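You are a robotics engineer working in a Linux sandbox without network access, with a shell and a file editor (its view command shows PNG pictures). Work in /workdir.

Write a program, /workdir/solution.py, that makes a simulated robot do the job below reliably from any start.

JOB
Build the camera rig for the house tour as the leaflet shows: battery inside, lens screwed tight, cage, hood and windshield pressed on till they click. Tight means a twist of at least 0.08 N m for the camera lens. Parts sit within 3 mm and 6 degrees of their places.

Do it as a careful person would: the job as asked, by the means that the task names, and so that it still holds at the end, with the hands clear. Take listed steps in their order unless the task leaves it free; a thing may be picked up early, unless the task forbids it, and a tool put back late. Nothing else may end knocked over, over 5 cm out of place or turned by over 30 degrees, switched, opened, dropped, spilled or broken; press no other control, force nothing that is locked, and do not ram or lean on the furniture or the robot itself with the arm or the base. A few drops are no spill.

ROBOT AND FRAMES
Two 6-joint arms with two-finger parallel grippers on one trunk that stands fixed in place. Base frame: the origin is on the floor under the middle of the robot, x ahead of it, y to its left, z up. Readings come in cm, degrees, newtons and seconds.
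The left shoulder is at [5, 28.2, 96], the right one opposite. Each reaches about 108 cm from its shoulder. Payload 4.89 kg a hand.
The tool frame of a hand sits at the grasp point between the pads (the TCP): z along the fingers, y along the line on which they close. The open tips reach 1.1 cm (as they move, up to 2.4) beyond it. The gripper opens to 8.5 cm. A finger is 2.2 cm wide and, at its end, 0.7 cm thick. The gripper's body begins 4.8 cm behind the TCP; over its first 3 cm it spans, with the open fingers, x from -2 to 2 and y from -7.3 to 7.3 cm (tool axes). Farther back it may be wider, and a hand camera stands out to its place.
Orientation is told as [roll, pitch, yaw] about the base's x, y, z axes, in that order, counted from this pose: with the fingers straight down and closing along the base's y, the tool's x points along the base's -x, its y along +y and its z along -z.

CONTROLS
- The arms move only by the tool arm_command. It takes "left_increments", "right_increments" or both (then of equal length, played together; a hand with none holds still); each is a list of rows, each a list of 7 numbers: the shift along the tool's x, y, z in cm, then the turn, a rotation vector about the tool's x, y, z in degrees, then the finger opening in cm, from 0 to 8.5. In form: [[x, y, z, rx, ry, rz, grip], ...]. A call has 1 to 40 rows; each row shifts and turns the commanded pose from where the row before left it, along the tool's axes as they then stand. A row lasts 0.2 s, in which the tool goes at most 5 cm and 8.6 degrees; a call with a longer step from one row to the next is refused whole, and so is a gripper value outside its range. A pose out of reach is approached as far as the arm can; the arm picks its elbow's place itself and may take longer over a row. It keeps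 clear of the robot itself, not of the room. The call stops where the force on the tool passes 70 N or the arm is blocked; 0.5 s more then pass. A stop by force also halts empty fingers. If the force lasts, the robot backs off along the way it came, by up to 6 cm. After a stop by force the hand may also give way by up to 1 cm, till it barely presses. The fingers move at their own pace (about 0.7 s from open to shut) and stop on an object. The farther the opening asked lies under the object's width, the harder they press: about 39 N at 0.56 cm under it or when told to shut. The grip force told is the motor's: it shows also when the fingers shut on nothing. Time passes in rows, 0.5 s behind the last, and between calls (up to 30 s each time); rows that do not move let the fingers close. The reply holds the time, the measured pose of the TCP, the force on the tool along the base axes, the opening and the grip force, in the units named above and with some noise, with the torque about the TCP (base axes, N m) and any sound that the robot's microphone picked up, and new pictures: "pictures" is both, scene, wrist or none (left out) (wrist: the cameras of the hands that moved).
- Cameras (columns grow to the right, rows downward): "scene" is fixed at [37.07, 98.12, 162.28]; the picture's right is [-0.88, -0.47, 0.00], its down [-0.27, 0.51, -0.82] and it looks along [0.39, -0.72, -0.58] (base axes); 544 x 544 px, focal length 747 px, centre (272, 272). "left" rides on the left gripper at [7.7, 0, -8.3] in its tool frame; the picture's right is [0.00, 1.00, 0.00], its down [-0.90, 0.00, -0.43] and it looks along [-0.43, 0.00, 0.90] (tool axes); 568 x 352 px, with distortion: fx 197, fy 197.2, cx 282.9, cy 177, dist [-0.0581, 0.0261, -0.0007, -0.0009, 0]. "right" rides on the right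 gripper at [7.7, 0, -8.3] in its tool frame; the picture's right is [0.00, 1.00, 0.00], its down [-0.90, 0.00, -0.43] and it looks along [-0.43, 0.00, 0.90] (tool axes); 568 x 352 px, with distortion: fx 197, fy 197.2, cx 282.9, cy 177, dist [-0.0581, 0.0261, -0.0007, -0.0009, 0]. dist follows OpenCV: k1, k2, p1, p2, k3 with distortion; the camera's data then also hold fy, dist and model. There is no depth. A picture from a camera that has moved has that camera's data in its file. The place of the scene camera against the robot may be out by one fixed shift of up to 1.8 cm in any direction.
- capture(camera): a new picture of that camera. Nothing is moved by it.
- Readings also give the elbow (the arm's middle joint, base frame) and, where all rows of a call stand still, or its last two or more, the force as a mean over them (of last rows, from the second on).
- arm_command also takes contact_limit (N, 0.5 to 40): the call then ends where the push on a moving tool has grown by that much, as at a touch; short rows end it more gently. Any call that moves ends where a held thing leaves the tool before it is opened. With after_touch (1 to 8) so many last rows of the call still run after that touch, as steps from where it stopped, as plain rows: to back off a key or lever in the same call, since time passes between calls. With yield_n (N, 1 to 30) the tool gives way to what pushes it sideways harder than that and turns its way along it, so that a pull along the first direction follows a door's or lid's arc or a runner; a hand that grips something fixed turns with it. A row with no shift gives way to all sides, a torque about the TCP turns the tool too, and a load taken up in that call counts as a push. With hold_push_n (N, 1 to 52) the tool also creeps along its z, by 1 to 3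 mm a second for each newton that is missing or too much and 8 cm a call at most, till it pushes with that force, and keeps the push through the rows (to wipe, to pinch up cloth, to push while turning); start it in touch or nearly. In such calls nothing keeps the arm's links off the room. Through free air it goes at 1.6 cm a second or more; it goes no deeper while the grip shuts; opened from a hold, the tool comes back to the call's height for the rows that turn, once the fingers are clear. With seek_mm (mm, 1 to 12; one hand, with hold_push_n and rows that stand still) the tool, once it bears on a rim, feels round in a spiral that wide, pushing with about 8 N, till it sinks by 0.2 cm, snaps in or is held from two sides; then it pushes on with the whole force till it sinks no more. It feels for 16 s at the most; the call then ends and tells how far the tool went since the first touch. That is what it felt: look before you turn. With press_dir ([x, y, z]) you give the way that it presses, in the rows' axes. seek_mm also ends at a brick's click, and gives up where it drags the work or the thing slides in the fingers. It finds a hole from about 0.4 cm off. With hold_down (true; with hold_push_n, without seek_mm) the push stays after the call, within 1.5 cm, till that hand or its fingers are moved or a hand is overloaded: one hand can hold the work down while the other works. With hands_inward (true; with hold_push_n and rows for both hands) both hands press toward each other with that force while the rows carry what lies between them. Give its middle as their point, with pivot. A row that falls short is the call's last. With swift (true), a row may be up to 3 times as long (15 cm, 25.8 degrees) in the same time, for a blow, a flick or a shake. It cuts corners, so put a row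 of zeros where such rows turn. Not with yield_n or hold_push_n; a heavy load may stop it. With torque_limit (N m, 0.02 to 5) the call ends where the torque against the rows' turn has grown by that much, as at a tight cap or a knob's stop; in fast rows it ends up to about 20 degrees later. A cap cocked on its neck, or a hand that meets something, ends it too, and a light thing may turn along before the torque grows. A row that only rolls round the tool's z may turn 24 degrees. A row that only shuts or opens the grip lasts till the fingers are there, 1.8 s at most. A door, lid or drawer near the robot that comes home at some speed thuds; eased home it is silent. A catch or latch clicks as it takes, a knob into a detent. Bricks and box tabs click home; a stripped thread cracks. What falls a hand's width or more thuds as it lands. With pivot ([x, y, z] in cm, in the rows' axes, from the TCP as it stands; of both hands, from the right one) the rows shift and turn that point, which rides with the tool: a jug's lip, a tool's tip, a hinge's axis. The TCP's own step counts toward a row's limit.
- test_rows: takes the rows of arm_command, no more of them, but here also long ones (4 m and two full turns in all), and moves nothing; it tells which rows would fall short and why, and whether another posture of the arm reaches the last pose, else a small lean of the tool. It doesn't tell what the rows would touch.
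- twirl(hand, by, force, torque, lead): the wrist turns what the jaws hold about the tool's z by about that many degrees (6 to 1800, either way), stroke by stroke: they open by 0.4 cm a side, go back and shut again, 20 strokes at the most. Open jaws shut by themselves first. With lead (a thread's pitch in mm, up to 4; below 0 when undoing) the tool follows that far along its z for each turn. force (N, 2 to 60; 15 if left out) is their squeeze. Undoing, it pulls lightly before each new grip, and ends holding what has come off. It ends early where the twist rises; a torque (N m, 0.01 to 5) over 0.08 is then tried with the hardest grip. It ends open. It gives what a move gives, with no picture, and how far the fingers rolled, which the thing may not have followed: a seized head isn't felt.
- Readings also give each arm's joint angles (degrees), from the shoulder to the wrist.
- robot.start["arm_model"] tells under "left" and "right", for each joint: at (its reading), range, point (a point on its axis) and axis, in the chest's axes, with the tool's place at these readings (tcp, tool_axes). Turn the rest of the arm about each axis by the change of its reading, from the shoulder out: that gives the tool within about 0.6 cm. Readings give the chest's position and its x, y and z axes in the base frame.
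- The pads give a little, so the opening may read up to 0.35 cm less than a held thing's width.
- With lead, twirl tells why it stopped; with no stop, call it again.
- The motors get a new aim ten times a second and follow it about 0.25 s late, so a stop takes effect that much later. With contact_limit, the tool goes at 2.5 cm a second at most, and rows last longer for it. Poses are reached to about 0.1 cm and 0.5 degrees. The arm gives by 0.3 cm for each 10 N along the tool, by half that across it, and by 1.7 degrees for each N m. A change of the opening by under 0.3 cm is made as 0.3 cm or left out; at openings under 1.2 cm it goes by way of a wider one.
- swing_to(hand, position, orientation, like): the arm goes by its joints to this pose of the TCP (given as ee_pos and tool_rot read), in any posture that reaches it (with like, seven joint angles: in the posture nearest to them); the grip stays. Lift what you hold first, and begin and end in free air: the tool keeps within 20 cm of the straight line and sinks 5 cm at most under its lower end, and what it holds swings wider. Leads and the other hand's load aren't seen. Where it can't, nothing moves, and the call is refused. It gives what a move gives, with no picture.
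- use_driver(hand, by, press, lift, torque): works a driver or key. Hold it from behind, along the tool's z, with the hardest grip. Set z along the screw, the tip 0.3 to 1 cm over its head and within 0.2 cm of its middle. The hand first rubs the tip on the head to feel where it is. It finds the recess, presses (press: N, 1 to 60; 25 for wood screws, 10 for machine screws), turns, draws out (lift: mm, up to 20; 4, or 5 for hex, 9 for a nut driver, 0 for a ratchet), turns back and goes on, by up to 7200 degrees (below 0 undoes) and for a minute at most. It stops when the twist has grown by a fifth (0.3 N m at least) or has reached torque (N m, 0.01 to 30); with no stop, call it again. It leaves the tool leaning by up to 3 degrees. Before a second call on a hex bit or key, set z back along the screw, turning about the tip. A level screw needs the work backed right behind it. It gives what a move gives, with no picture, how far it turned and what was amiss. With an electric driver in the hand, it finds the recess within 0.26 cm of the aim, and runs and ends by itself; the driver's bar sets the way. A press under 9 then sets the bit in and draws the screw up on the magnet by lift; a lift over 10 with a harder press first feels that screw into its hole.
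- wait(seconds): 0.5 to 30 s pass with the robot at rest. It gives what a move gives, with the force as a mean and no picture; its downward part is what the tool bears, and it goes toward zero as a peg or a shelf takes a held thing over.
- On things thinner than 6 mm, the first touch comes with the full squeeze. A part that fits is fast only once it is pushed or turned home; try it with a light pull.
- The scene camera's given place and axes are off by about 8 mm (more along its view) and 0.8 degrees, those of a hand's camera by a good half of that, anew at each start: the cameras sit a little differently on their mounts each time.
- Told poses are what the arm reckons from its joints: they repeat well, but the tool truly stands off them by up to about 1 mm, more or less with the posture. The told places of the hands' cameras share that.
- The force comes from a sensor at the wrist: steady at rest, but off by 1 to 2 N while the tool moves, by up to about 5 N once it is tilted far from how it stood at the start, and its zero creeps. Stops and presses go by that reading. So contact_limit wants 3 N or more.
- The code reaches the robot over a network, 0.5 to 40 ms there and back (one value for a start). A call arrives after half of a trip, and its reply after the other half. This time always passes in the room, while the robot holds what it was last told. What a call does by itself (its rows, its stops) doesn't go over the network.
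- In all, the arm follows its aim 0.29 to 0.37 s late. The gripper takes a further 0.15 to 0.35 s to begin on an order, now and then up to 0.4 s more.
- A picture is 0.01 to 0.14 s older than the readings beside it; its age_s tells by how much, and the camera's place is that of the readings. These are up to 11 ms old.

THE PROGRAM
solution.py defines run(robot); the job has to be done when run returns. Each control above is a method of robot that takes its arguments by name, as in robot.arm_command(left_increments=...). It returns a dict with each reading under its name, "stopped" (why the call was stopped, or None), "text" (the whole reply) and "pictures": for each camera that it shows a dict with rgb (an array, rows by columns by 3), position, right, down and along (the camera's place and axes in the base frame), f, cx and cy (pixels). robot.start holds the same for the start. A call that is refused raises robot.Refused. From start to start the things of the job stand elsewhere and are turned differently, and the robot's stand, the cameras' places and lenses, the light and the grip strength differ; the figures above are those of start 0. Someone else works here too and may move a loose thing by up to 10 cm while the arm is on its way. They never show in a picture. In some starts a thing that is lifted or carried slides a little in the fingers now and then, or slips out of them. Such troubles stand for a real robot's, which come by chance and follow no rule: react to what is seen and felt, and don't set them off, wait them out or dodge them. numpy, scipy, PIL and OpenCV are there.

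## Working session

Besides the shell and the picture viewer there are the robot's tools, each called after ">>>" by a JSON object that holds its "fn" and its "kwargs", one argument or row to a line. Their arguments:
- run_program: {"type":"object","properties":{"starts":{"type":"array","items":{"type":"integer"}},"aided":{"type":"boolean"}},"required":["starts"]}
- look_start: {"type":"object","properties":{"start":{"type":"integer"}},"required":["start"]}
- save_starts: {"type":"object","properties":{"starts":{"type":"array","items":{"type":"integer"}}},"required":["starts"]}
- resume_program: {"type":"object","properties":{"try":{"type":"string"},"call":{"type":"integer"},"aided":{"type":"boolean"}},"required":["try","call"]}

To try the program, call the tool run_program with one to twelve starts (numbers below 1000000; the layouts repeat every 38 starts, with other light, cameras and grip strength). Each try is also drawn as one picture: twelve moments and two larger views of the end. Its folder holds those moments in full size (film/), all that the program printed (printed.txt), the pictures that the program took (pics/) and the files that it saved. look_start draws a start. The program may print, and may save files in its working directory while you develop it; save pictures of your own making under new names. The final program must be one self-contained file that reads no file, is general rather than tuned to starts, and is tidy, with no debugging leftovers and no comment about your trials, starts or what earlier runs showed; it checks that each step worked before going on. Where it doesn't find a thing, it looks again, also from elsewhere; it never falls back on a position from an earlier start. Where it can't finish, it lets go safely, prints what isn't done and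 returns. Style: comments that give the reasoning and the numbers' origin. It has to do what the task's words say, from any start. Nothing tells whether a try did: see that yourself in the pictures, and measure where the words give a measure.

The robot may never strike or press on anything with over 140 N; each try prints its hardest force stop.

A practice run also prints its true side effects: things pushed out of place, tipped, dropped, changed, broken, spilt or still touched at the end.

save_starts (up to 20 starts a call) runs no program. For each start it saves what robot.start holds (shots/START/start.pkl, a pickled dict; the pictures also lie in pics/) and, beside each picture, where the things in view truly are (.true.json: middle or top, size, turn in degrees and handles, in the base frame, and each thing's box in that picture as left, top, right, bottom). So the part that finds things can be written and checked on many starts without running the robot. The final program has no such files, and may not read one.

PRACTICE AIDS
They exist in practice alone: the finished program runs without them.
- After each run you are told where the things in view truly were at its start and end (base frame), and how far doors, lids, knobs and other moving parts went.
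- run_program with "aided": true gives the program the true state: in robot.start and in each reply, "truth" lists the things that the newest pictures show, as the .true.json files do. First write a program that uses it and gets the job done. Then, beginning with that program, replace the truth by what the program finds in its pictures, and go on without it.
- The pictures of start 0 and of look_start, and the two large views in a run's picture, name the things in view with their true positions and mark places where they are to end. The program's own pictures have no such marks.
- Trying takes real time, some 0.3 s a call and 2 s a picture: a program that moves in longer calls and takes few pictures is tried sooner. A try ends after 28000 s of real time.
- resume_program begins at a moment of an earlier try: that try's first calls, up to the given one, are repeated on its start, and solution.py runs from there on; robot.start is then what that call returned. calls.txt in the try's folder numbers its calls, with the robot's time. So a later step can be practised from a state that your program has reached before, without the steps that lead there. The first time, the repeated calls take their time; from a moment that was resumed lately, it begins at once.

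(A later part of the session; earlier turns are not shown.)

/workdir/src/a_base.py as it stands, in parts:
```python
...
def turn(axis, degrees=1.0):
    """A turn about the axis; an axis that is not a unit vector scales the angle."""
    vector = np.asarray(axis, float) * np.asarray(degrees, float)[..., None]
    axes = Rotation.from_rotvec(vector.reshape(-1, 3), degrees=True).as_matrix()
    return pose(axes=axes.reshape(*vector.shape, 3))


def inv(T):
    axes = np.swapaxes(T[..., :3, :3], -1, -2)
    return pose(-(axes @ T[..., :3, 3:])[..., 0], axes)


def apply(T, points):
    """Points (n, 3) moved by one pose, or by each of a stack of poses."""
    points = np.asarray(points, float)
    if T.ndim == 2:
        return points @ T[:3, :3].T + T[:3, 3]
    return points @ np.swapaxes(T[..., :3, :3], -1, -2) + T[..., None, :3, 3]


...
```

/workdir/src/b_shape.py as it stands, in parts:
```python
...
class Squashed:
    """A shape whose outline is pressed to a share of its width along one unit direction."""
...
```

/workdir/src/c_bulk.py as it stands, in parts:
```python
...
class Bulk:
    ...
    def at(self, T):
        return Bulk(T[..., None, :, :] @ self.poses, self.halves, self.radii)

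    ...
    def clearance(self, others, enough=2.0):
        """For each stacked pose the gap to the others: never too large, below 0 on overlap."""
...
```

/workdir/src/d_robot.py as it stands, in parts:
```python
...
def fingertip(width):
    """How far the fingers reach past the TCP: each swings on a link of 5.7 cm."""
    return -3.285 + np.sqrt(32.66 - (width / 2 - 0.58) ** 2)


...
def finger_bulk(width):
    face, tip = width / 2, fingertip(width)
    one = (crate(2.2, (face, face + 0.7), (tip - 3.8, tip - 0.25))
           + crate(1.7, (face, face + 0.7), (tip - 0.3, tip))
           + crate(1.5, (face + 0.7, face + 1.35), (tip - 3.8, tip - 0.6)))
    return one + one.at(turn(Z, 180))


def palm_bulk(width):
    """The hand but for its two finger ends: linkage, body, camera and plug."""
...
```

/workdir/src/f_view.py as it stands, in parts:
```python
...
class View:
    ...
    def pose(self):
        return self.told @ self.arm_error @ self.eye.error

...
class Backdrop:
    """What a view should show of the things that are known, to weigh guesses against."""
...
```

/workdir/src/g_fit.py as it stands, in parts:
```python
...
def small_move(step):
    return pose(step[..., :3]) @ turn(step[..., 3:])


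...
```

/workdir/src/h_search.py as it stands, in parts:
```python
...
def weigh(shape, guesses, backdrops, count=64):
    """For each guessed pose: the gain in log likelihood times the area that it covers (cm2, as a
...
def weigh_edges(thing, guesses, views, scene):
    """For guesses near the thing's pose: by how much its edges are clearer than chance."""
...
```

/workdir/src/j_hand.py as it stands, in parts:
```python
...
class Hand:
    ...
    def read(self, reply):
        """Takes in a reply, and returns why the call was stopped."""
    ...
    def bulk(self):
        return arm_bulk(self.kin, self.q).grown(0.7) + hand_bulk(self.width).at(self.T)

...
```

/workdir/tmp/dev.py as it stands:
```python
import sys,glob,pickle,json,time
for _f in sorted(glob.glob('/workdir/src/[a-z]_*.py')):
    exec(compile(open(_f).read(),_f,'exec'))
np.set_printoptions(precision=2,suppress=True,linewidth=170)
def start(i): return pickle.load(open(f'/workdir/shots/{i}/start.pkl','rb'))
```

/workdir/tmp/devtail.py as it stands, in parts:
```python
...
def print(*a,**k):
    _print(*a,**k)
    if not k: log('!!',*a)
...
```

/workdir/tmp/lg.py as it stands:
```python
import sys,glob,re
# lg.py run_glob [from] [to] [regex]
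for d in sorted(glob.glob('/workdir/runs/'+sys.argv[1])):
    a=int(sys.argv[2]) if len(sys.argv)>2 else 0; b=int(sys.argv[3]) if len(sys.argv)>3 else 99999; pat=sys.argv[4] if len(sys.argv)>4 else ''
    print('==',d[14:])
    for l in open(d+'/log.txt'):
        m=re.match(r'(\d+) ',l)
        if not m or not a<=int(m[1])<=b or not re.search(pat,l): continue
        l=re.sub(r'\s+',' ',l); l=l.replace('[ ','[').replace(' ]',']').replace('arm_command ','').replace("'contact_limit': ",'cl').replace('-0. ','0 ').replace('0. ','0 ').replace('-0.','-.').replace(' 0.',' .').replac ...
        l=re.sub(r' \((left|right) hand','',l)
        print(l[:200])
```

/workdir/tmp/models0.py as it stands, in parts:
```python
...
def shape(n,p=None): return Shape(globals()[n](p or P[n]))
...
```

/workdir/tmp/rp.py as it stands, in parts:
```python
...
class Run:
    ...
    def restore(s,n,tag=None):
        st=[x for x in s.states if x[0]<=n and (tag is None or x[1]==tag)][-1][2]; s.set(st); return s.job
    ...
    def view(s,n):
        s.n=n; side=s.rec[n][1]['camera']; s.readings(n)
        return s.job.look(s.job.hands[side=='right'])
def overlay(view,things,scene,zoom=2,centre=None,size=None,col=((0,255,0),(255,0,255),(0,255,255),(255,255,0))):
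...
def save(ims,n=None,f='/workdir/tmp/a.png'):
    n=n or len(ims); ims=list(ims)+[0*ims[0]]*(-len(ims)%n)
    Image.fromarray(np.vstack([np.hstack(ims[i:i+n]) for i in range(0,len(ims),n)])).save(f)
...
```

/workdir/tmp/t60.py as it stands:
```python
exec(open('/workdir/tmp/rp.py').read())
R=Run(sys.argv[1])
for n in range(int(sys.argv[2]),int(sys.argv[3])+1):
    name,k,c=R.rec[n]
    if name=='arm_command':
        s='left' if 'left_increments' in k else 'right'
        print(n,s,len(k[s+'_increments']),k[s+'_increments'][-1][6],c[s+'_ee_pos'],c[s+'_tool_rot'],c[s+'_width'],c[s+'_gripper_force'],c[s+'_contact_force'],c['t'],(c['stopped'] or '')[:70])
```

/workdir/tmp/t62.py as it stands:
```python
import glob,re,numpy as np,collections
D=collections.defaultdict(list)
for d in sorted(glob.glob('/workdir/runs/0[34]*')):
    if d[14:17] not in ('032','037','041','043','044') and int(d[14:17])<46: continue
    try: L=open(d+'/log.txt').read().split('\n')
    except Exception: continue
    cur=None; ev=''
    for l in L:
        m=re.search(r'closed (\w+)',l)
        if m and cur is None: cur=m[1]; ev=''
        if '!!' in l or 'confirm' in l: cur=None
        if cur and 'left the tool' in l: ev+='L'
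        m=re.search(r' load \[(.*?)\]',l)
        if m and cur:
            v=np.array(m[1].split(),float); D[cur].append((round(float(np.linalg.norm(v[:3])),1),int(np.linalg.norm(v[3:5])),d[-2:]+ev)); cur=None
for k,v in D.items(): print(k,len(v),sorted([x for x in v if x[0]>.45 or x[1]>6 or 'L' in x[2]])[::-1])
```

View /workdir/tmp/a.png

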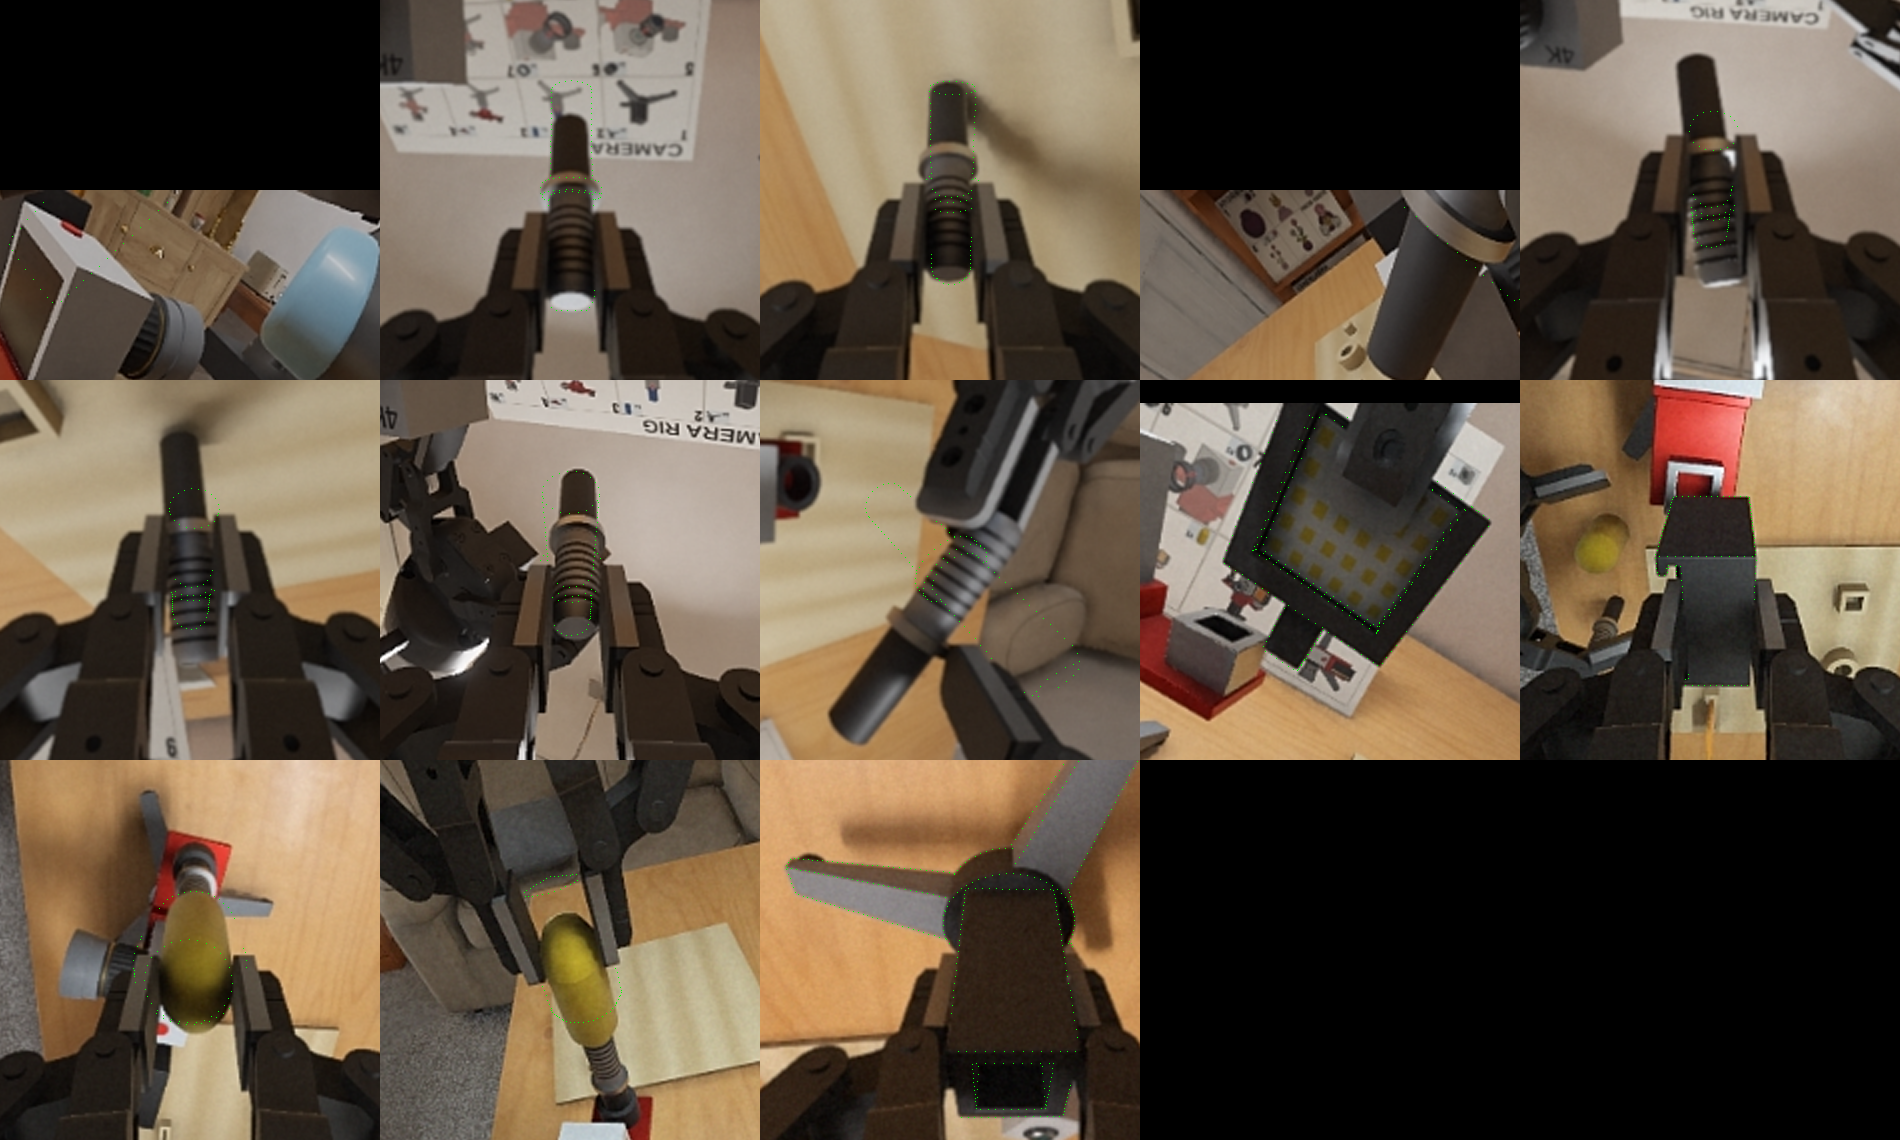

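```bash
cd /workdir && cat > tmp/t71.py <<'E'
exec(open('/workdir/tmp/rp.py').read())
CASES=[('044_start78',284,2),('044_start78',293,1),('044_start78',326,2),('044_start78',332,1),('044_start78',391,2),('044_start83',361,2)]
if len(sys.argv)>1: CASES=[CASES[int(a)] for a in sys.argv[1:]]
ims=[]
W=np.array([(x,0,z,0,a,0) for x in np.linspace(-4.5,4.5,25) for z in np.linspace(-4.5,4.5,25) for a in range(-90,91,6)])
for pat,n,k in CASES:
    R=Run(pat); ns=[c for c in R.pic if c<=n][-k:]
    J=R.restore(ns[-1]); views=[R.view(c) for c in ns]
    h=[h for h in J.hands if h.load][0]; p=h.load; p.pose=h.T@inv(h.grasp); b=p.pose
    t=time.time()
    piv=pose(apply(b,p.shape.middle),h.T[:3,:3])
    tried=piv@small_move(W)@inv(piv)@b
    inh=p.bulk.at(inv(h.T)@tried)
    ok=(inh.clearance(finger_bulk(0))<0)&(inh.clearance(palm_bulk(h.width))>-0.3)
    tried=tried[ok]; w=W[ok]
    backs=[Backdrop(v,[x for x in J.scene if x is not p]) for v in views]
    sc,g,seen=weigh(p.shape,tried,backs)
    o=np.argsort(-sc)[:5]
    print(pat,n,p.name,ok.sum(),'%.1fs'%(time.time()-t),'down',-h.T[2,:3]); print(np.c_[w[o][:,[0,2,4]],sc[o],g[o],seen[o]])
    p.pose=tried[o[0]]
    for v in views: ims.append(overlay(v,[p],J.scene,1.1))
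save(ims,3)
E
python tmp/t71.py
```

```text
044_start78 284 microphone 8952 1.1s down [ 0.97 -0.    0.26]
[[ -3.38  -1.5  -54.    12.55   1.3    0.77]
 [ -3.    -1.88 -42.    12.15   1.28   0.72]
 [ -3.75  -1.5  -54.    12.13   1.26   0.75]
 [ -3.75  -1.5  -66.    12.03   1.32   0.72]
 [ -3.75  -1.12 -54.    12.01   1.24   0.78]]
044_start78 293 microphone 8788 0.7s down [0.03 0.45 0.89]
[[  0.     1.88 -66.    24.3    2.2    0.92]
 [  0.     1.5  -66.    23.12   2.09   0.92]
 [ -1.88   2.62  84.    22.65   2.88   0.86]
 [  0.     2.25 -66.    22.63   2.06   0.89]
 [ -1.88   2.25  84.    21.99   2.78   0.89]]
044_start78 326 microphone 7635 0.8s down [1.   0.01 0.03]
[[ -2.25   1.12  66.     9.95   1.99   0.94]
 [ -2.25   1.5   66.     9.37   1.88   0.97]
 [  1.5   -4.12  66.     9.18   1.58   1.08]
 [ -1.88   0.75  66.     9.16   1.84   0.97]
 [ -2.25  -3.75 -48.     9.07   0.91   0.86]]
044_start78 332 microphone 6693 0.6s down [ 0.37 -0.05  0.93]
[[ -1.5   -0.38 -12.    22.7    2.42   0.94]
 [ -1.12  -0.38 -12.    22.67   2.42   0.92]
 [ -1.12   0.   -12.    22.64   2.41   0.95]
 [ -0.75  -0.75 -12.    22.64   2.42   0.92]
 [  0.75  -0.75  66.    22.58   2.31   0.88]]
044_start78 391 microphone 8646 0.9s down [1.   0.   0.01]
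[[ -1.5    3.75 -78.    13.49   1.23   1.92]
 [ -1.5    3.38 -84.    12.46   1.16   1.83]
 [ -1.88   3.75 -72.    12.07   1.08   1.95]
 [ -1.5    4.12 -78.    12.05   1.1    1.95]
 [ -1.5    3.75 -84.    12.01   1.12   1.88]]
044_start83 361 windshield 8506 1.9s down [-0. -0.  1.]
[[  0.     3.38 -54.    12.11   0.81   1.8 ]
 [  0.38   3.    72.    11.26   0.97   1.72]
 [  0.     3.75 -54.    10.88   0.72   1.78]
 [  0.     3.   -12.    10.86   0.72   1.78]
 [  0.75   3.38 -30.    10.79   0.62   1.83]]
```

View /workdir/tmp/a.png

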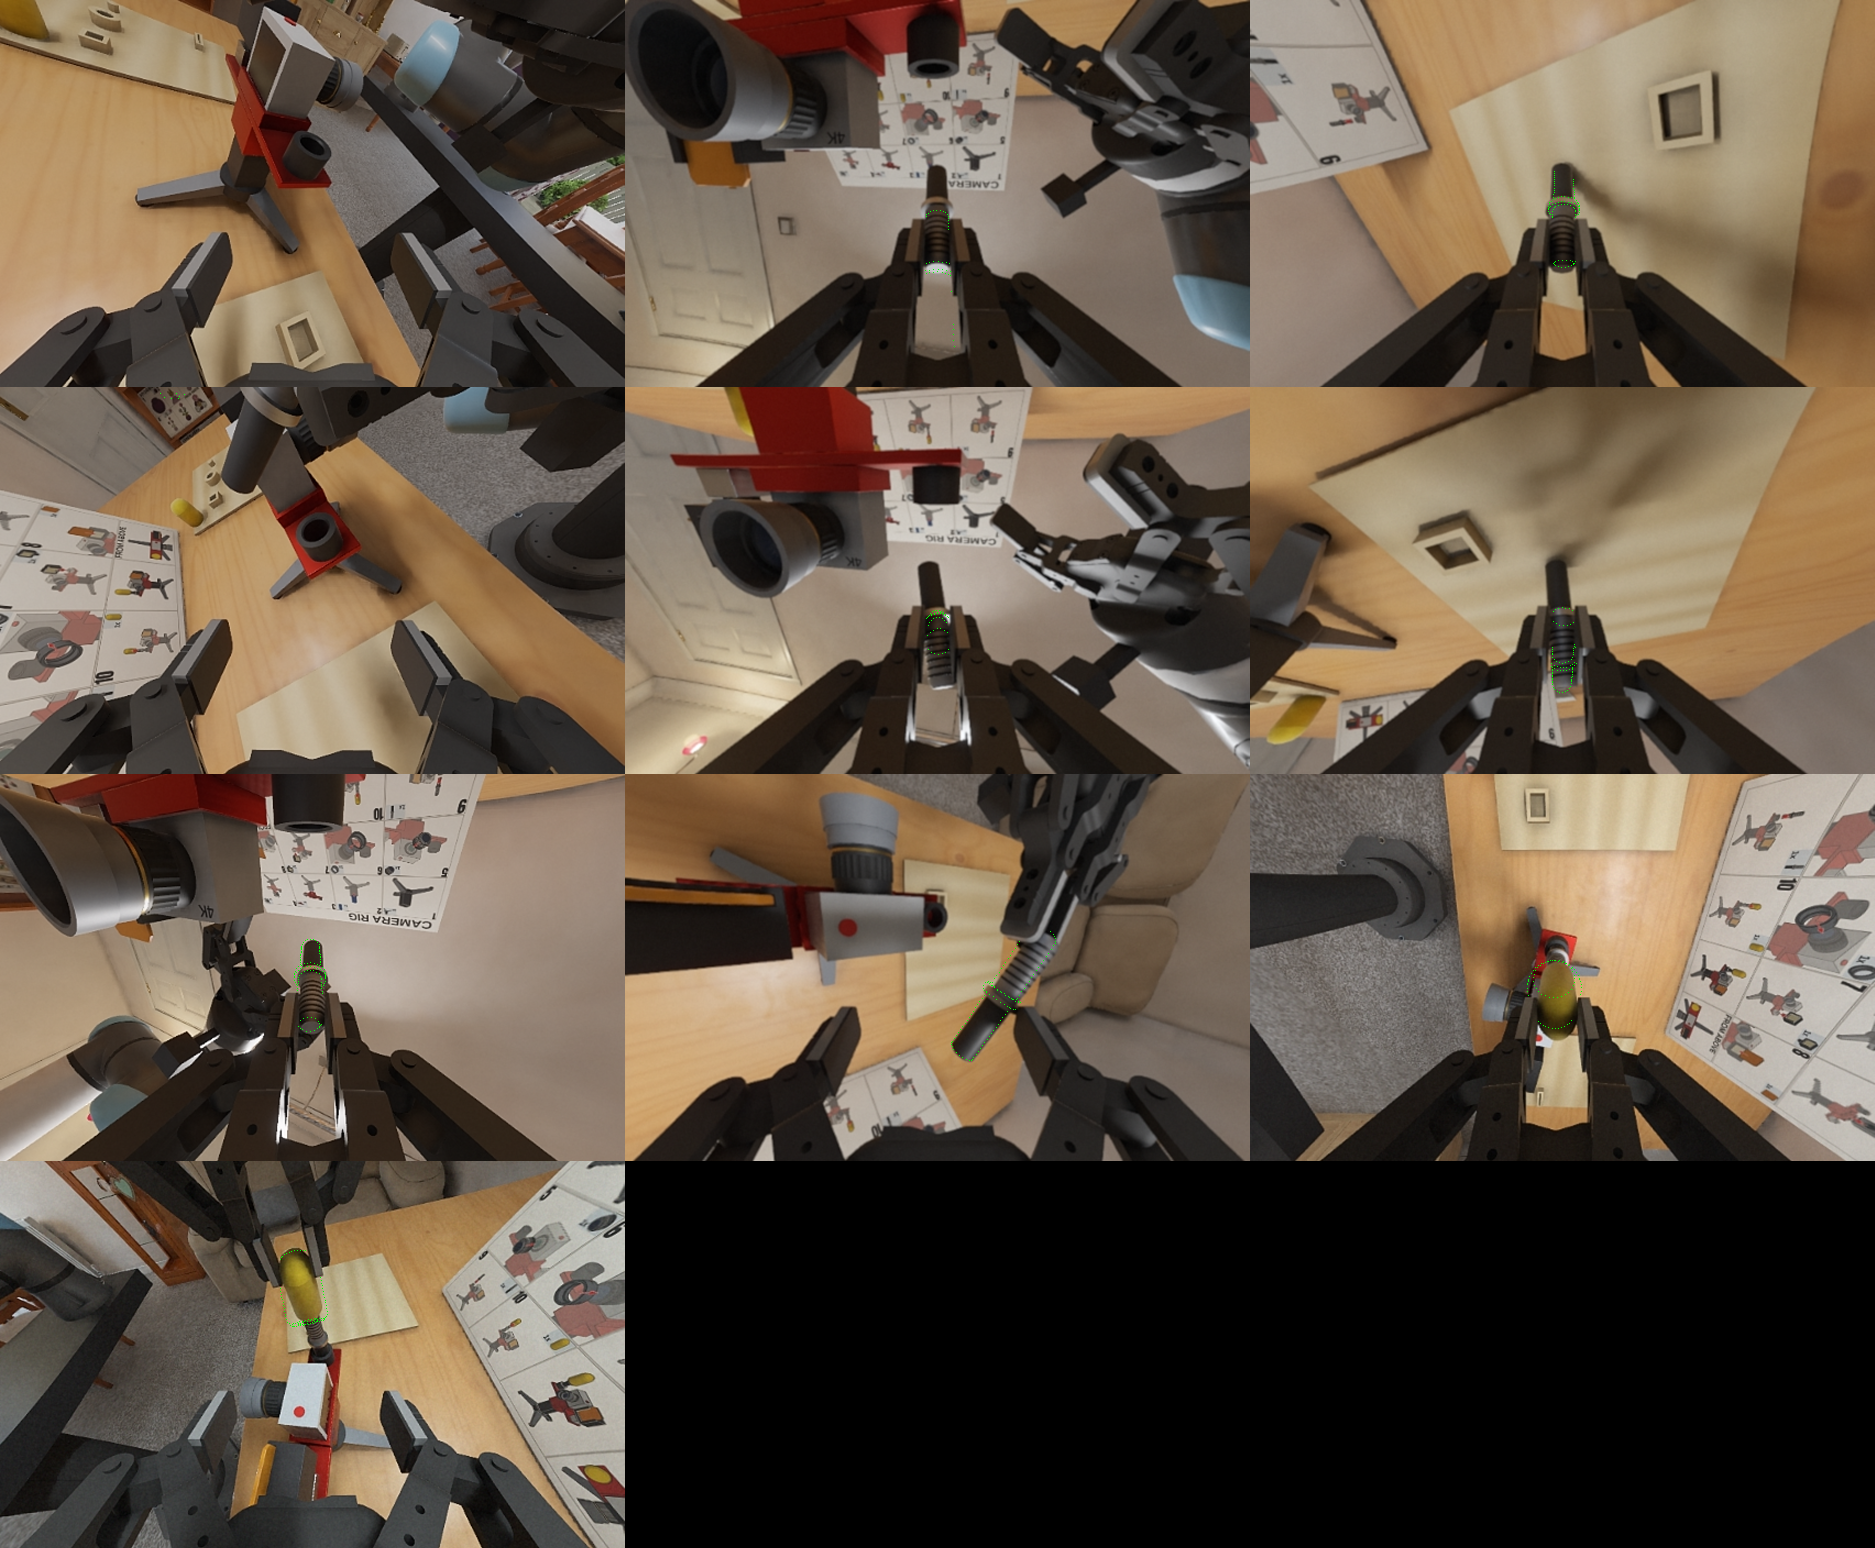

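```bash
cd /workdir && python tmp/t62.py; for d in runs/03[2-9]* runs/04[0-4]*; do [ -f $d/log.txt ] && python tmp/lg.py $(basename $d) 0 9999 'plan microphone|closed microphone| load ' | awk -v d=$d '/plan microphone/{p=1} /plan windshield/{p=0} p{print d, $0}' | head -4 | cut -c1-130; done | grep -A3 -E 'lean (1[0-9]|[2-9][0-9]?) ' | head -120
```

```text
tripod 38 [(3.0, 0, 't0'), (2.9, 1, '30'), (0.5, 0, '24')]
battery 39 [(0.5, 3, '49')]
cage 33 [(0.7, 0, 't5'), (0.6, 1, '78'), (0.6, 1, '40'), (0.6, 0, '80'), (0.6, 0, '25')]
camera 107 [(1.4, 18, '27'), (1.0, 28, '27')]
lens 48 [(0.7, 0, '54')]
hood 31 [(0.8, 6, '76')]
light 35 [(2.0, 3, '83'), (0.6, 3, '79')]
filter 28 [(0.5, 0, 't0')]
microphone 35 [(2.2, 21, '78'), (1.6, 16, '78'), (0.5, 2, '77')]
windshield 31 [(2.3, 3, '80LL'), (1.7, 19, '83L'), (1.3, 28, 't7'), (0.8, 2, '34'), (0.8, 2, '34'), (0.8, 1, 't7'), (0.7, 4, '74'), (0.5, 5, '72'), (0.5, 3, '60'), (0.3, 11, '26'), (0.3, 9, '34')]
runs/032_start4 318 plan microphone right w1.6 lean 46 final 860s 
runs/032_start4 326 closed microphone 1.6 
runs/032_start4 327 plan microphone right held final 875s 
runs/032_start4 331 load [-.08 .04 -.1 .53 -.46 -.01] .72 host [.05 .02 -.06 .01 .03 .2] .84 rel [-.07 -.08 4.78 .46 -.35 .] 
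--
runs/035_start5 67 plan microphone right w1.6 lean 16 final 111s 
runs/035_start5 75 closed microphone 1.59 
runs/035_start5 76 plan microphone right held final 122s 
runs/035_start5 80 load [.11 .12 0 1.45 .66 -.01] .85 host [.08 0 -.05 .05 -.05 .16] .90 rel [.25 .22 4.77 1.66 .68 -.] 
runs/037_start24 545 plan microphone right w1.6 lean 30 final 1243s 
runs/037_start24 556 closed microphone 1.6 
runs/037_start24 557 plan microphone right held final 1256s 
runs/037_start24 563 load [-.18 -.02 .02 -.47 1.85 -.] .69 host [.05 -.04 -.05 .04 .02 -.21] .71 rel [-.1 .02 4.77 -.49 1.76 .] 
runs/037_start27 575 plan microphone right w1.6 lean 15 final 1356s 
runs/037_start27 583 closed microphone 1.56 
runs/037_start27 584 plan microphone right held final 1369s 
runs/037_start27 589 load [-.09 -.09 .03 .27 .06 -.] .68 host [.05 .01 -.04 -.02 .01 .12] .75 rel [-.15 .19 4.84 .41 .05 -.] 
runs/037_start30 444 plan microphone right w1.6 lean 31 final 1094s 
runs/037_start30 454 closed microphone 1.56 
runs/037_start30 455 plan microphone right held final 1112s 
runs/037_start30 459 load [-.17 .1 -.1 1.16 .49 -.01] .77 host [.02 0 -.04 .03 0 .] .87 rel [-.15 .2 4.76 1.43 .36 .] 
runs/037_start31 287 plan microphone right w1.6 lean 30 final 884s 
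runs/037_start31 297 closed microphone 1.59 
runs/037_start31 298 plan microphone right held final 900s 
runs/037_start31 302 load [.05 0 0 .29 .97 .] .78 host [.02 -.04 -.01 .05 .03 -.17] .78 rel [-.04 -.04 4.68 .28 1.32 .] 
runs/037_start37 302 plan microphone right w1.6 lean 3 (rest, array([90.05, -43.06, 75.1]), array([., -1., .])) 762s 
runs/037_start37 311 closed microphone 1.55 
runs/037_start37 312 plan microphone right held (rest, array([90.05, -43.06, 75.1]), array([., 1., .])) 783s 
runs/037_start37 314 load [0 .07 .05 2.34 -.01 .01] .80 
runs/041_start25 323 plan microphone left w1.6 lean 30 final 1609s 
runs/041_start25 333 closed microphone 1.58 
runs/041_start25 334 plan microphone left held final 1631s 
runs/041_start25 341 load [.06 -.07 -.02 .23 -.28 -.02] .78 host [0 .03 -.03 -.02 -.01 .05] .92 rel [.14 .04 4.75 .09 -.55 .] 
runs/041_start26 251 plan microphone right w1.6 lean 30 final 980s 
runs/041_start26 308 plan microphone right w1.6 lean 30 final 1129s 
runs/041_start26 315 closed microphone 1.55 
runs/041_start26 316 plan microphone right held final 1152s 
runs/041_start29 362 plan microphone right w1.6 lean 15 final 2021s 
runs/041_start29 372 closed microphone 1.58 
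runs/041_start29 373 plan microphone right held final 2039s 
runs/041_start29 377 load [-.02 -.03 .03 .26 .23 -.] .81 host [.02 -.03 -.03 .01 -.04 -.02] .75 rel [-.14 .09 4.9 .32 -.03 .] 
runs/041_start32 246 plan microphone right w1.6 lean 31 final 987s 
runs/041_start32 256 closed microphone 1.55 
runs/041_start32 257 plan microphone right held final 1006s 
runs/041_start32 261 load [.02 .04 .03 .89 -.28 -.01] .79 host [.02 -.03 -.02 0 0 -.03] .79 rel [.02 .16 4.86 1.04 -.16 .] 
--
runs/041_start34 290 plan microphone right w1.6 lean 15 final 1088s 
runs/041_start34 300 closed microphone 1.6 
runs/041_start34 301 plan microphone right held final 1107s 
runs/041_start34 305 load [-.02 0 0 -.02 -.32 -.] .69 host [.06 .01 -.03 -.01 .03 .23] .83 rel [-.07 .19 4.78 .02 -.39 .] 
runs/041_start38 330 plan microphone right w1.6 lean 15 final 1196s 
runs/041_start38 340 closed microphone 1.6 
runs/041_start38 341 plan microphone right held final 1218s 
runs/041_start38 347 load [-.04 .08 .06 -.18 -1.38 -.01] .71 host [.04 -.01 -.03 .02 .01 .14] .82 rel [.1 -.03 4.83 -.07 -1.36 .] 
runs/041_start39 351 plan microphone right w1.6 lean 14 (rest, array([90.05, -43.06, 75.1]), array([., 1., .])) 1613s 
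runs/041_start39 363 closed microphone 1.57 
runs/041_start39 364 plan microphone right held (rest, array([90.05, -43.06, 75.1]), array([., 1., .])) 1639s 
runs/041_start39 409 plan microphone right w1.6 lean 1 (rest, array([88.55, -53.94, 75.1]), array([., 1., .])) 2125s 
runs/041_start40 339 plan microphone right w1.6 lean 3 (rest, array([78.62, -38.12, 75.9]), array([., 1., .])) 1236s 
runs/041_start40 350 closed microphone 1.56 
runs/041_start40 351 plan microphone right held (rest, array([80.45, -37.06, 75.9]), array([., 1., .])) 1647s 
runs/041_start40 353 load [-.02 -.24 .12 -.63 .04 -.] .80 
--
runs/043_start54 253 plan microphone right w1.6 lean 15 final 672s 
runs/043_start54 263 closed microphone 1.59 
runs/043_start54 264 plan microphone right held final 689s 
runs/043_start54 270 load [-.06 -.07 -.01 -1.59 .76 .01] .75 host [.04 -.04 -.05 .03 .02 -.22] .74 rel [-.12 -.1 4.78 -1.5 .64 -.]
runs/043_start60 242 plan microphone right w1.6 lean 12 (rest, array([79.55, -31.44, 75.9]), array([., 1., .])) 658s 
runs/043_start60 251 closed microphone 1.6 
runs/043_start60 252 plan microphone right held (rest, array([79.55, -31.44, 75.9]), array([.26, .97, .])) 680s 
runs/043_start60 256 load [-.07 -.25 .11 -1.65 .45 .] .80 
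runs/043_start64 246 plan microphone right w1.6 lean 30 final 656s 
runs/043_start64 258 closed microphone 1.57 
runs/043_start64 259 plan microphone right held final 670s 
runs/043_start64 263 load [.08 -.05 -.06 -.2 -1.5 .] .70 host [.03 -.04 -.03 .01 .01 -.14] .75 rel [.19 .05 4.69 -.43 -1.81 -.] 
runs/043_start72 252 plan microphone right w1.6 lean 15 final 673s 
runs/043_start72 260 closed microphone 1.57 
runs/043_start72 261 plan microphone right held final 688s 
runs/043_start72 265 load [-.07 -.11 .14 .82 -1.93 .01] .79 host [.02 -.05 -.01 -.01 .01 -.05] .78 rel [-.02 .07 4.88 .84 -2.08 .]
--
runs/044_start77 320 plan microphone right w1.6 lean 14 (rest, array([83.45, -40.44, 75.9]), array([., 1., .])) 804s 
runs/044_start77 331 closed microphone 1.56 
runs/044_start77 332 plan microphone right held (rest, array([83.45, -40.44, 75.9]), array([., 1., .])) 829s 
runs/044_start77 334 load [.02 -.28 .4 -2.88 -.19 -.01] .63 
runs/044_start78 255 plan microphone right w1.6 lean 3 (rest, array([80.45, -37.06, 75.9]), array([., -1., .])) 621s 
runs/044_start78 264 closed microphone 1.55 
runs/044_start78 265 plan microphone right held (rest, array([82.55, -37.06, 75.9]), array([., 1., .])) 640s 
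runs/044_start78 267 load [0 -.16 .04 -.01 0 .] .80 
runs/044_start80 322 plan microphone right w1.6 lean 15 final 799s 
runs/044_start80 332 closed microphone 1.6 
runs/044_start80 333 plan microphone right held final 816s 
runs/044_start80 337 load [.03 -.02 .01 -.02 -.58 .] .73 host [.04 -.01 -.05 -.02 0 .03] .76 rel [.09 .09 4.84 .07 -.46 .] 
```

```bash
cd /workdir && cat > tmp/t72.py <<'E'
exec(open('/workdir/tmp/rp.py').read())
for pat in ('044_start78','044_start77','043_start60','041_start40','041_start39','037_start37'):
    R=Run(pat); last=None
    for n,tag,st in R.states:
        for side in ('left','right'):
            v=st[side]
            if v[2]=='microphone' and tag=='advance':
                G=v[3]; print(pat,n,side,'tcp',G[:3,3],'tip',apply(G,fingertip(1.6)*Z),'z',G[:3,2],'w %.2f'%v[7], 'pinch',[r[2][side+'_gripper_force'] for r in R.rec[n:n+1] if side+'_gripper_force' in r[2]])
E
python tmp/t72.py; python tmp/t60.py 044_start78 277 286 | cut -c1-220
```

```text
044_start78 265 right tcp [0.09 1.63 1.91] tip [ 0.03 -0.79  1.91] z [-0.02 -1.    0.  ] w 1.55 pinch [39.8]
044_start78 280 right tcp [-0.03  1.74  6.13] tip [ 0.1 -0.6  5.5] z [ 0.05 -0.96 -0.26] w 1.55 pinch [39.9]
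044_start78 285 right tcp [-0.2   3.5   3.79] tip [-0.07  1.08  3.86] z [ 0.05 -1.    0.03] w 1.55 pinch [39.5]
044_start78 321 right tcp [-0.24  4.27  3.47] tip [-0.11  1.85  3.4 ] z [ 0.05 -1.   -0.03] w 1.60 pinch []
044_start78 327 right tcp [-0.18  2.58  0.08] tip [-0.04  0.33  0.99] z [ 0.06 -0.93  0.37] w 1.60 pinch [39.9]
044_start78 387 left tcp [-0.    1.83  5.72] tip [ 0.1  -0.6   5.71] z [ 0.04 -1.   -0.  ] w 1.55 pinch [40.1]
044_start78 415 left tcp [-0.05  3.47  2.42] tip [0.03 1.21 3.31] z [ 0.04 -0.93  0.37] w 1.55 pinch []
044_start78 476 left tcp [0.46 1.77 5.69] tip [-0.15 -0.58  5.7 ] z [-0.25 -0.97  0.  ] w 1.55 pinch [39.6]
044_start77 332 right tcp [-0.1   1.68  1.87] tip [ 0.05 -0.66  2.5 ] z [ 0.06 -0.96  0.26] w 1.56 pinch [43.0]
044_start77 347 right tcp [-0.08  1.74  6.15] tip [-0.07 -0.6   5.52] z [ 0.   -0.97 -0.26] w 1.56 pinch [42.6]
043_start60 252 right tcp [0.51 1.87 1.83] tip [-0.12 -0.47  1.83] z [-0.26 -0.97  0.  ] w 1.60 pinch [33.2]
043_start60 270 right tcp [0.22 1.7  6.14] tip [-0.21 -0.61  5.53] z [-0.18 -0.95 -0.25] w 1.56 pinch [32.9]
041_start40 351 right tcp [0.09 1.81 1.89] tip [-0.06 -0.61  1.89] z [-0.06 -1.    0.  ] w 1.56 pinch [44.7]
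041_start40 366 right tcp [-0.03  1.82  6.18] tip [-0.03 -0.52  5.55] z [ 0.   -0.97 -0.26] w 1.56 pinch [45.3]
041_start39 364 right tcp [-0.03  1.69  1.78] tip [-0.03 -0.65  2.39] z [ 0.   -0.97  0.25] w 1.57 pinch [28.9]
041_start39 417 right tcp [-0.02  1.83  2.59] tip [-0.   -0.6   2.59] z [ 0.01 -1.   -0.  ] w 1.57 pinch [29.2]
041_start39 432 right tcp [-0.07  1.82  6.63] tip [-0.08 -0.29  5.42] z [-0.   -0.87 -0.5 ] w 1.60 pinch [28.6]
037_start37 312 right tcp [-0.06  1.95  1.96] tip [-0.07 -0.48  1.96] z [-0.01 -1.   -0.  ] w 1.55 pinch [35.7]
037_start37 329 right tcp [-0.01  1.76  6.16] tip [-0.02 -0.59  5.54] z [-0.   -0.97 -0.25] w 1.55 pinch [35.8]
277 right 10 3.0 [80.94, -42.9, 77.95] [-0.1, 15.0, -104.7] 2.92 0.1 [0.0, -1.2, 1.0] 675.5 
278 right 3 3.0 [81.01, -42.76, 77.37] [-0.1, 15.0, -104.7] 2.92 0.0 [0.0, -0.7, 0.4] 676.8 
279 right 1 0.0 [81.03, -42.77, 77.42] [0.0, 14.9, -104.7] 1.55 39.5 [1.3, -1.3, 1.8] 678.2 
280 right 5 0.0 [80.92, -42.7, 80.31] [-0.2, 14.9, -104.7] 1.55 39.9 [0.3, -0.9, -0.3] 680.1 
281 right 38 0.0 [72.99, 5.16, 97.26] [0.0, -75.0, -10.8] 1.55 39.9 [-2.1, -3.0, 0.9] 688.9 
282 left 20 8.5 [76.53, 11.02, 86.03] [55.4, 56.7, 115.0] 8.53 0.1 [-0.7, 3.6, -0.2] 694.0 
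285 right 1 0.0 [72.99, 5.17, 97.27] [0.0, -75.0, -10.8] 1.55 39.5 [-1.8, -2.2, 0.3] 696.3 
286 left 20 8.5 [51.96, 51.89, 104.2] [0.0, 0.1, -0.1] 8.53 0.1 [0.2, -0.3, -1.1] 705.6 
```

```bash
cd /workdir && cat > tmp/t71.py <<'E'
exec(open('/workdir/tmp/rp.py').read())
CASES=[('044_start78',284,2),('044_start78',293,1),('044_start78',326,2),('044_start78',332,1),('044_start78',391,2),('044_start83',361,2)]
if len(sys.argv)>1: CASES=[CASES[int(a)] for a in sys.argv[1:]]
ims=[]
G=np.array([(x,0,z) for x in np.linspace(-5,5,51) for z in np.linspace(-5,5,51)])
for pat,n,k in CASES:
    R=Run(pat); ns=[c for c in R.pic if c<=n][-k:]
    J=R.restore(ns[-1]); views=[R.view(c) for c in ns]
    h=[h for h in J.hands if h.load][0]; p=h.load; p.pose=h.T@inv(h.grasp); b=p.pose
    if p.squeeze: p.shape=Squashed(p.shape,h.grasp[:3,1],min(h.width/3.32,1))
    t=time.time()
    piv=pose(apply(b,p.shape.middle),h.T[:3,:3])
    A=[];S=[];W=[]
    for a in range(-120,121,4):
        p.pose=piv@turn(Y,a)@inv(piv)@b
        tried=pose(G@h.T[:3,:3].T)@p.pose
        inh=p.bulk.at(inv(h.T)@tried)
        ok=(inh.clearance(finger_bulk(0),0.1)<-0.2)&(inh.clearance(palm_bulk(h.width),0.1)>-0.3)
        A.append(tried[ok]); S.append(weigh_edges(p,tried[ok],views,J.scene)); W.append(np.c_[G[ok][:,[0,2]],np.full(ok.sum(),a)])
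    tried=np.concatenate(A); e=np.concatenate(S); w=np.concatenate(W)
    backs=[Backdrop(v,[x for x in J.scene if x is not p]) for v in views]
    sc,g,seen=weigh(p.shape,tried,backs)
    print(pat,n,p.name,len(e),'%.1fs'%(time.time()-t),'down',-h.T[2,:3])
    for m in (e,e+sc):
        o=np.argsort(-m)[:3]; print(np.c_[w[o],e[o],sc[o],g[o],seen[o]])
    p.pose=tried[o[0]]
    for v in views: ims.append(overlay(v,[p],J.scene,1.1))
save(ims,3)
E
python tmp/t71.py
```

```text
044_start78 284 microphone 57455 3.6s down [ 0.97 -0.    0.26]
[[ -1.2    2.   -56.    25.02   3.38   0.42   0.94]
 [ -1.4    2.2  -56.    24.38   2.95   0.36   0.94]
 [ -1.2    1.8  -60.    22.76   2.32   0.29   0.92]]
[[ -1.6    3.4  120.    19.63  12.51   1.43   0.97]
 [ -1.4    2.8  120.    18.87  12.88   1.48   0.95]
 [ -1.6    3.2  120.    19.32  12.24   1.4    0.97]]
044_start78 293 microphone 56805 2.6s down [0.03 0.45 0.89]
[[  0.2    1.4  -64.    23.63  22.34   2.02   0.92]
 [  0.2    1.2  -68.    21.85  18.19   1.71   0.95]
 [  0.     1.6  -64.    21.75  23.9    2.17   0.92]]
[[  0.2    1.4  -64.    23.63  22.34   2.02   0.92]
 [  0.     1.6  -64.    21.75  23.9    2.17   0.92]
 [  0.2    1.4  112.    18.87  25.69   2.59   0.97]]
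044_start78 326 microphone 51820 2.9s down [1.   0.01 0.03]
[[  0.2   -1.   -56.    18.82   1.63   0.15   1.48]
 [ -3.8   -0.4   20.    18.6    6.17   0.93   0.98]
 [ -2.8   -0.6   32.    17.76   5.13   0.84   0.92]]
[[ -3.8   -0.4   20.    18.6    6.17   0.93   0.98]
 [  0.4   -1.   120.    15.61   7.31   0.69   1.47]
 [ -2.8   -0.6   32.    17.76   5.13   0.84   0.92]]
044_start78 332 microphone 47235 2.1s down [ 0.37 -0.05  0.93]
[[   4.     -3.4    56.     13.      6.12    1.07    0.98]
 [   4.8    -4.8  -100.     12.85    4.58    0.5     0.86]
 [   4.2    -4.8    60.     12.82    4.16    0.53    0.89]]
[[ -1.6   -0.6  -16.    11.2   21.37   2.28   0.92]
 [  1.2    0.2   72.    10.83  21.03   2.13   0.94]
 [ -1.4   -0.6  -16.    11.12  20.72   2.22   0.91]]
044_start78 391 microphone 55646 3.7s down [1.   0.   0.01]
[[ -1.6    4.   -76.    36.53  13.58   1.22   1.95]
 [ -1.8    4.   -76.    34.27  10.68   0.98   1.95]
 [ -1.6    3.8  -76.    33.89  14.1    1.28   1.94]]
[[ -1.6    4.   -76.    36.53  13.58   1.22   1.95]
 [ -1.6    3.8  -76.    33.89  14.1    1.28   1.94]
 [ -1.6    3.8  104.    31.95  13.43   1.22   1.94]]
044_start83 361 windshield 55748 8.1s down [-0. -0.  1.]
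[[  1.2    4.2   12.    31.09   5.17   0.35   1.81]
 [  0.4    3.2  -16.    31.08   9.78   0.63   1.78]
 [  1.     4.4   12.    30.88   4.37   0.29   1.84]]
[[  0.4    3.2  -16.    31.08   9.78   0.63   1.78]
 [  0.2    3.6    8.    29.61  10.23   0.72   1.86]
 [  0.2    3.6   12.    29.38   9.16   0.65   1.86]]
```

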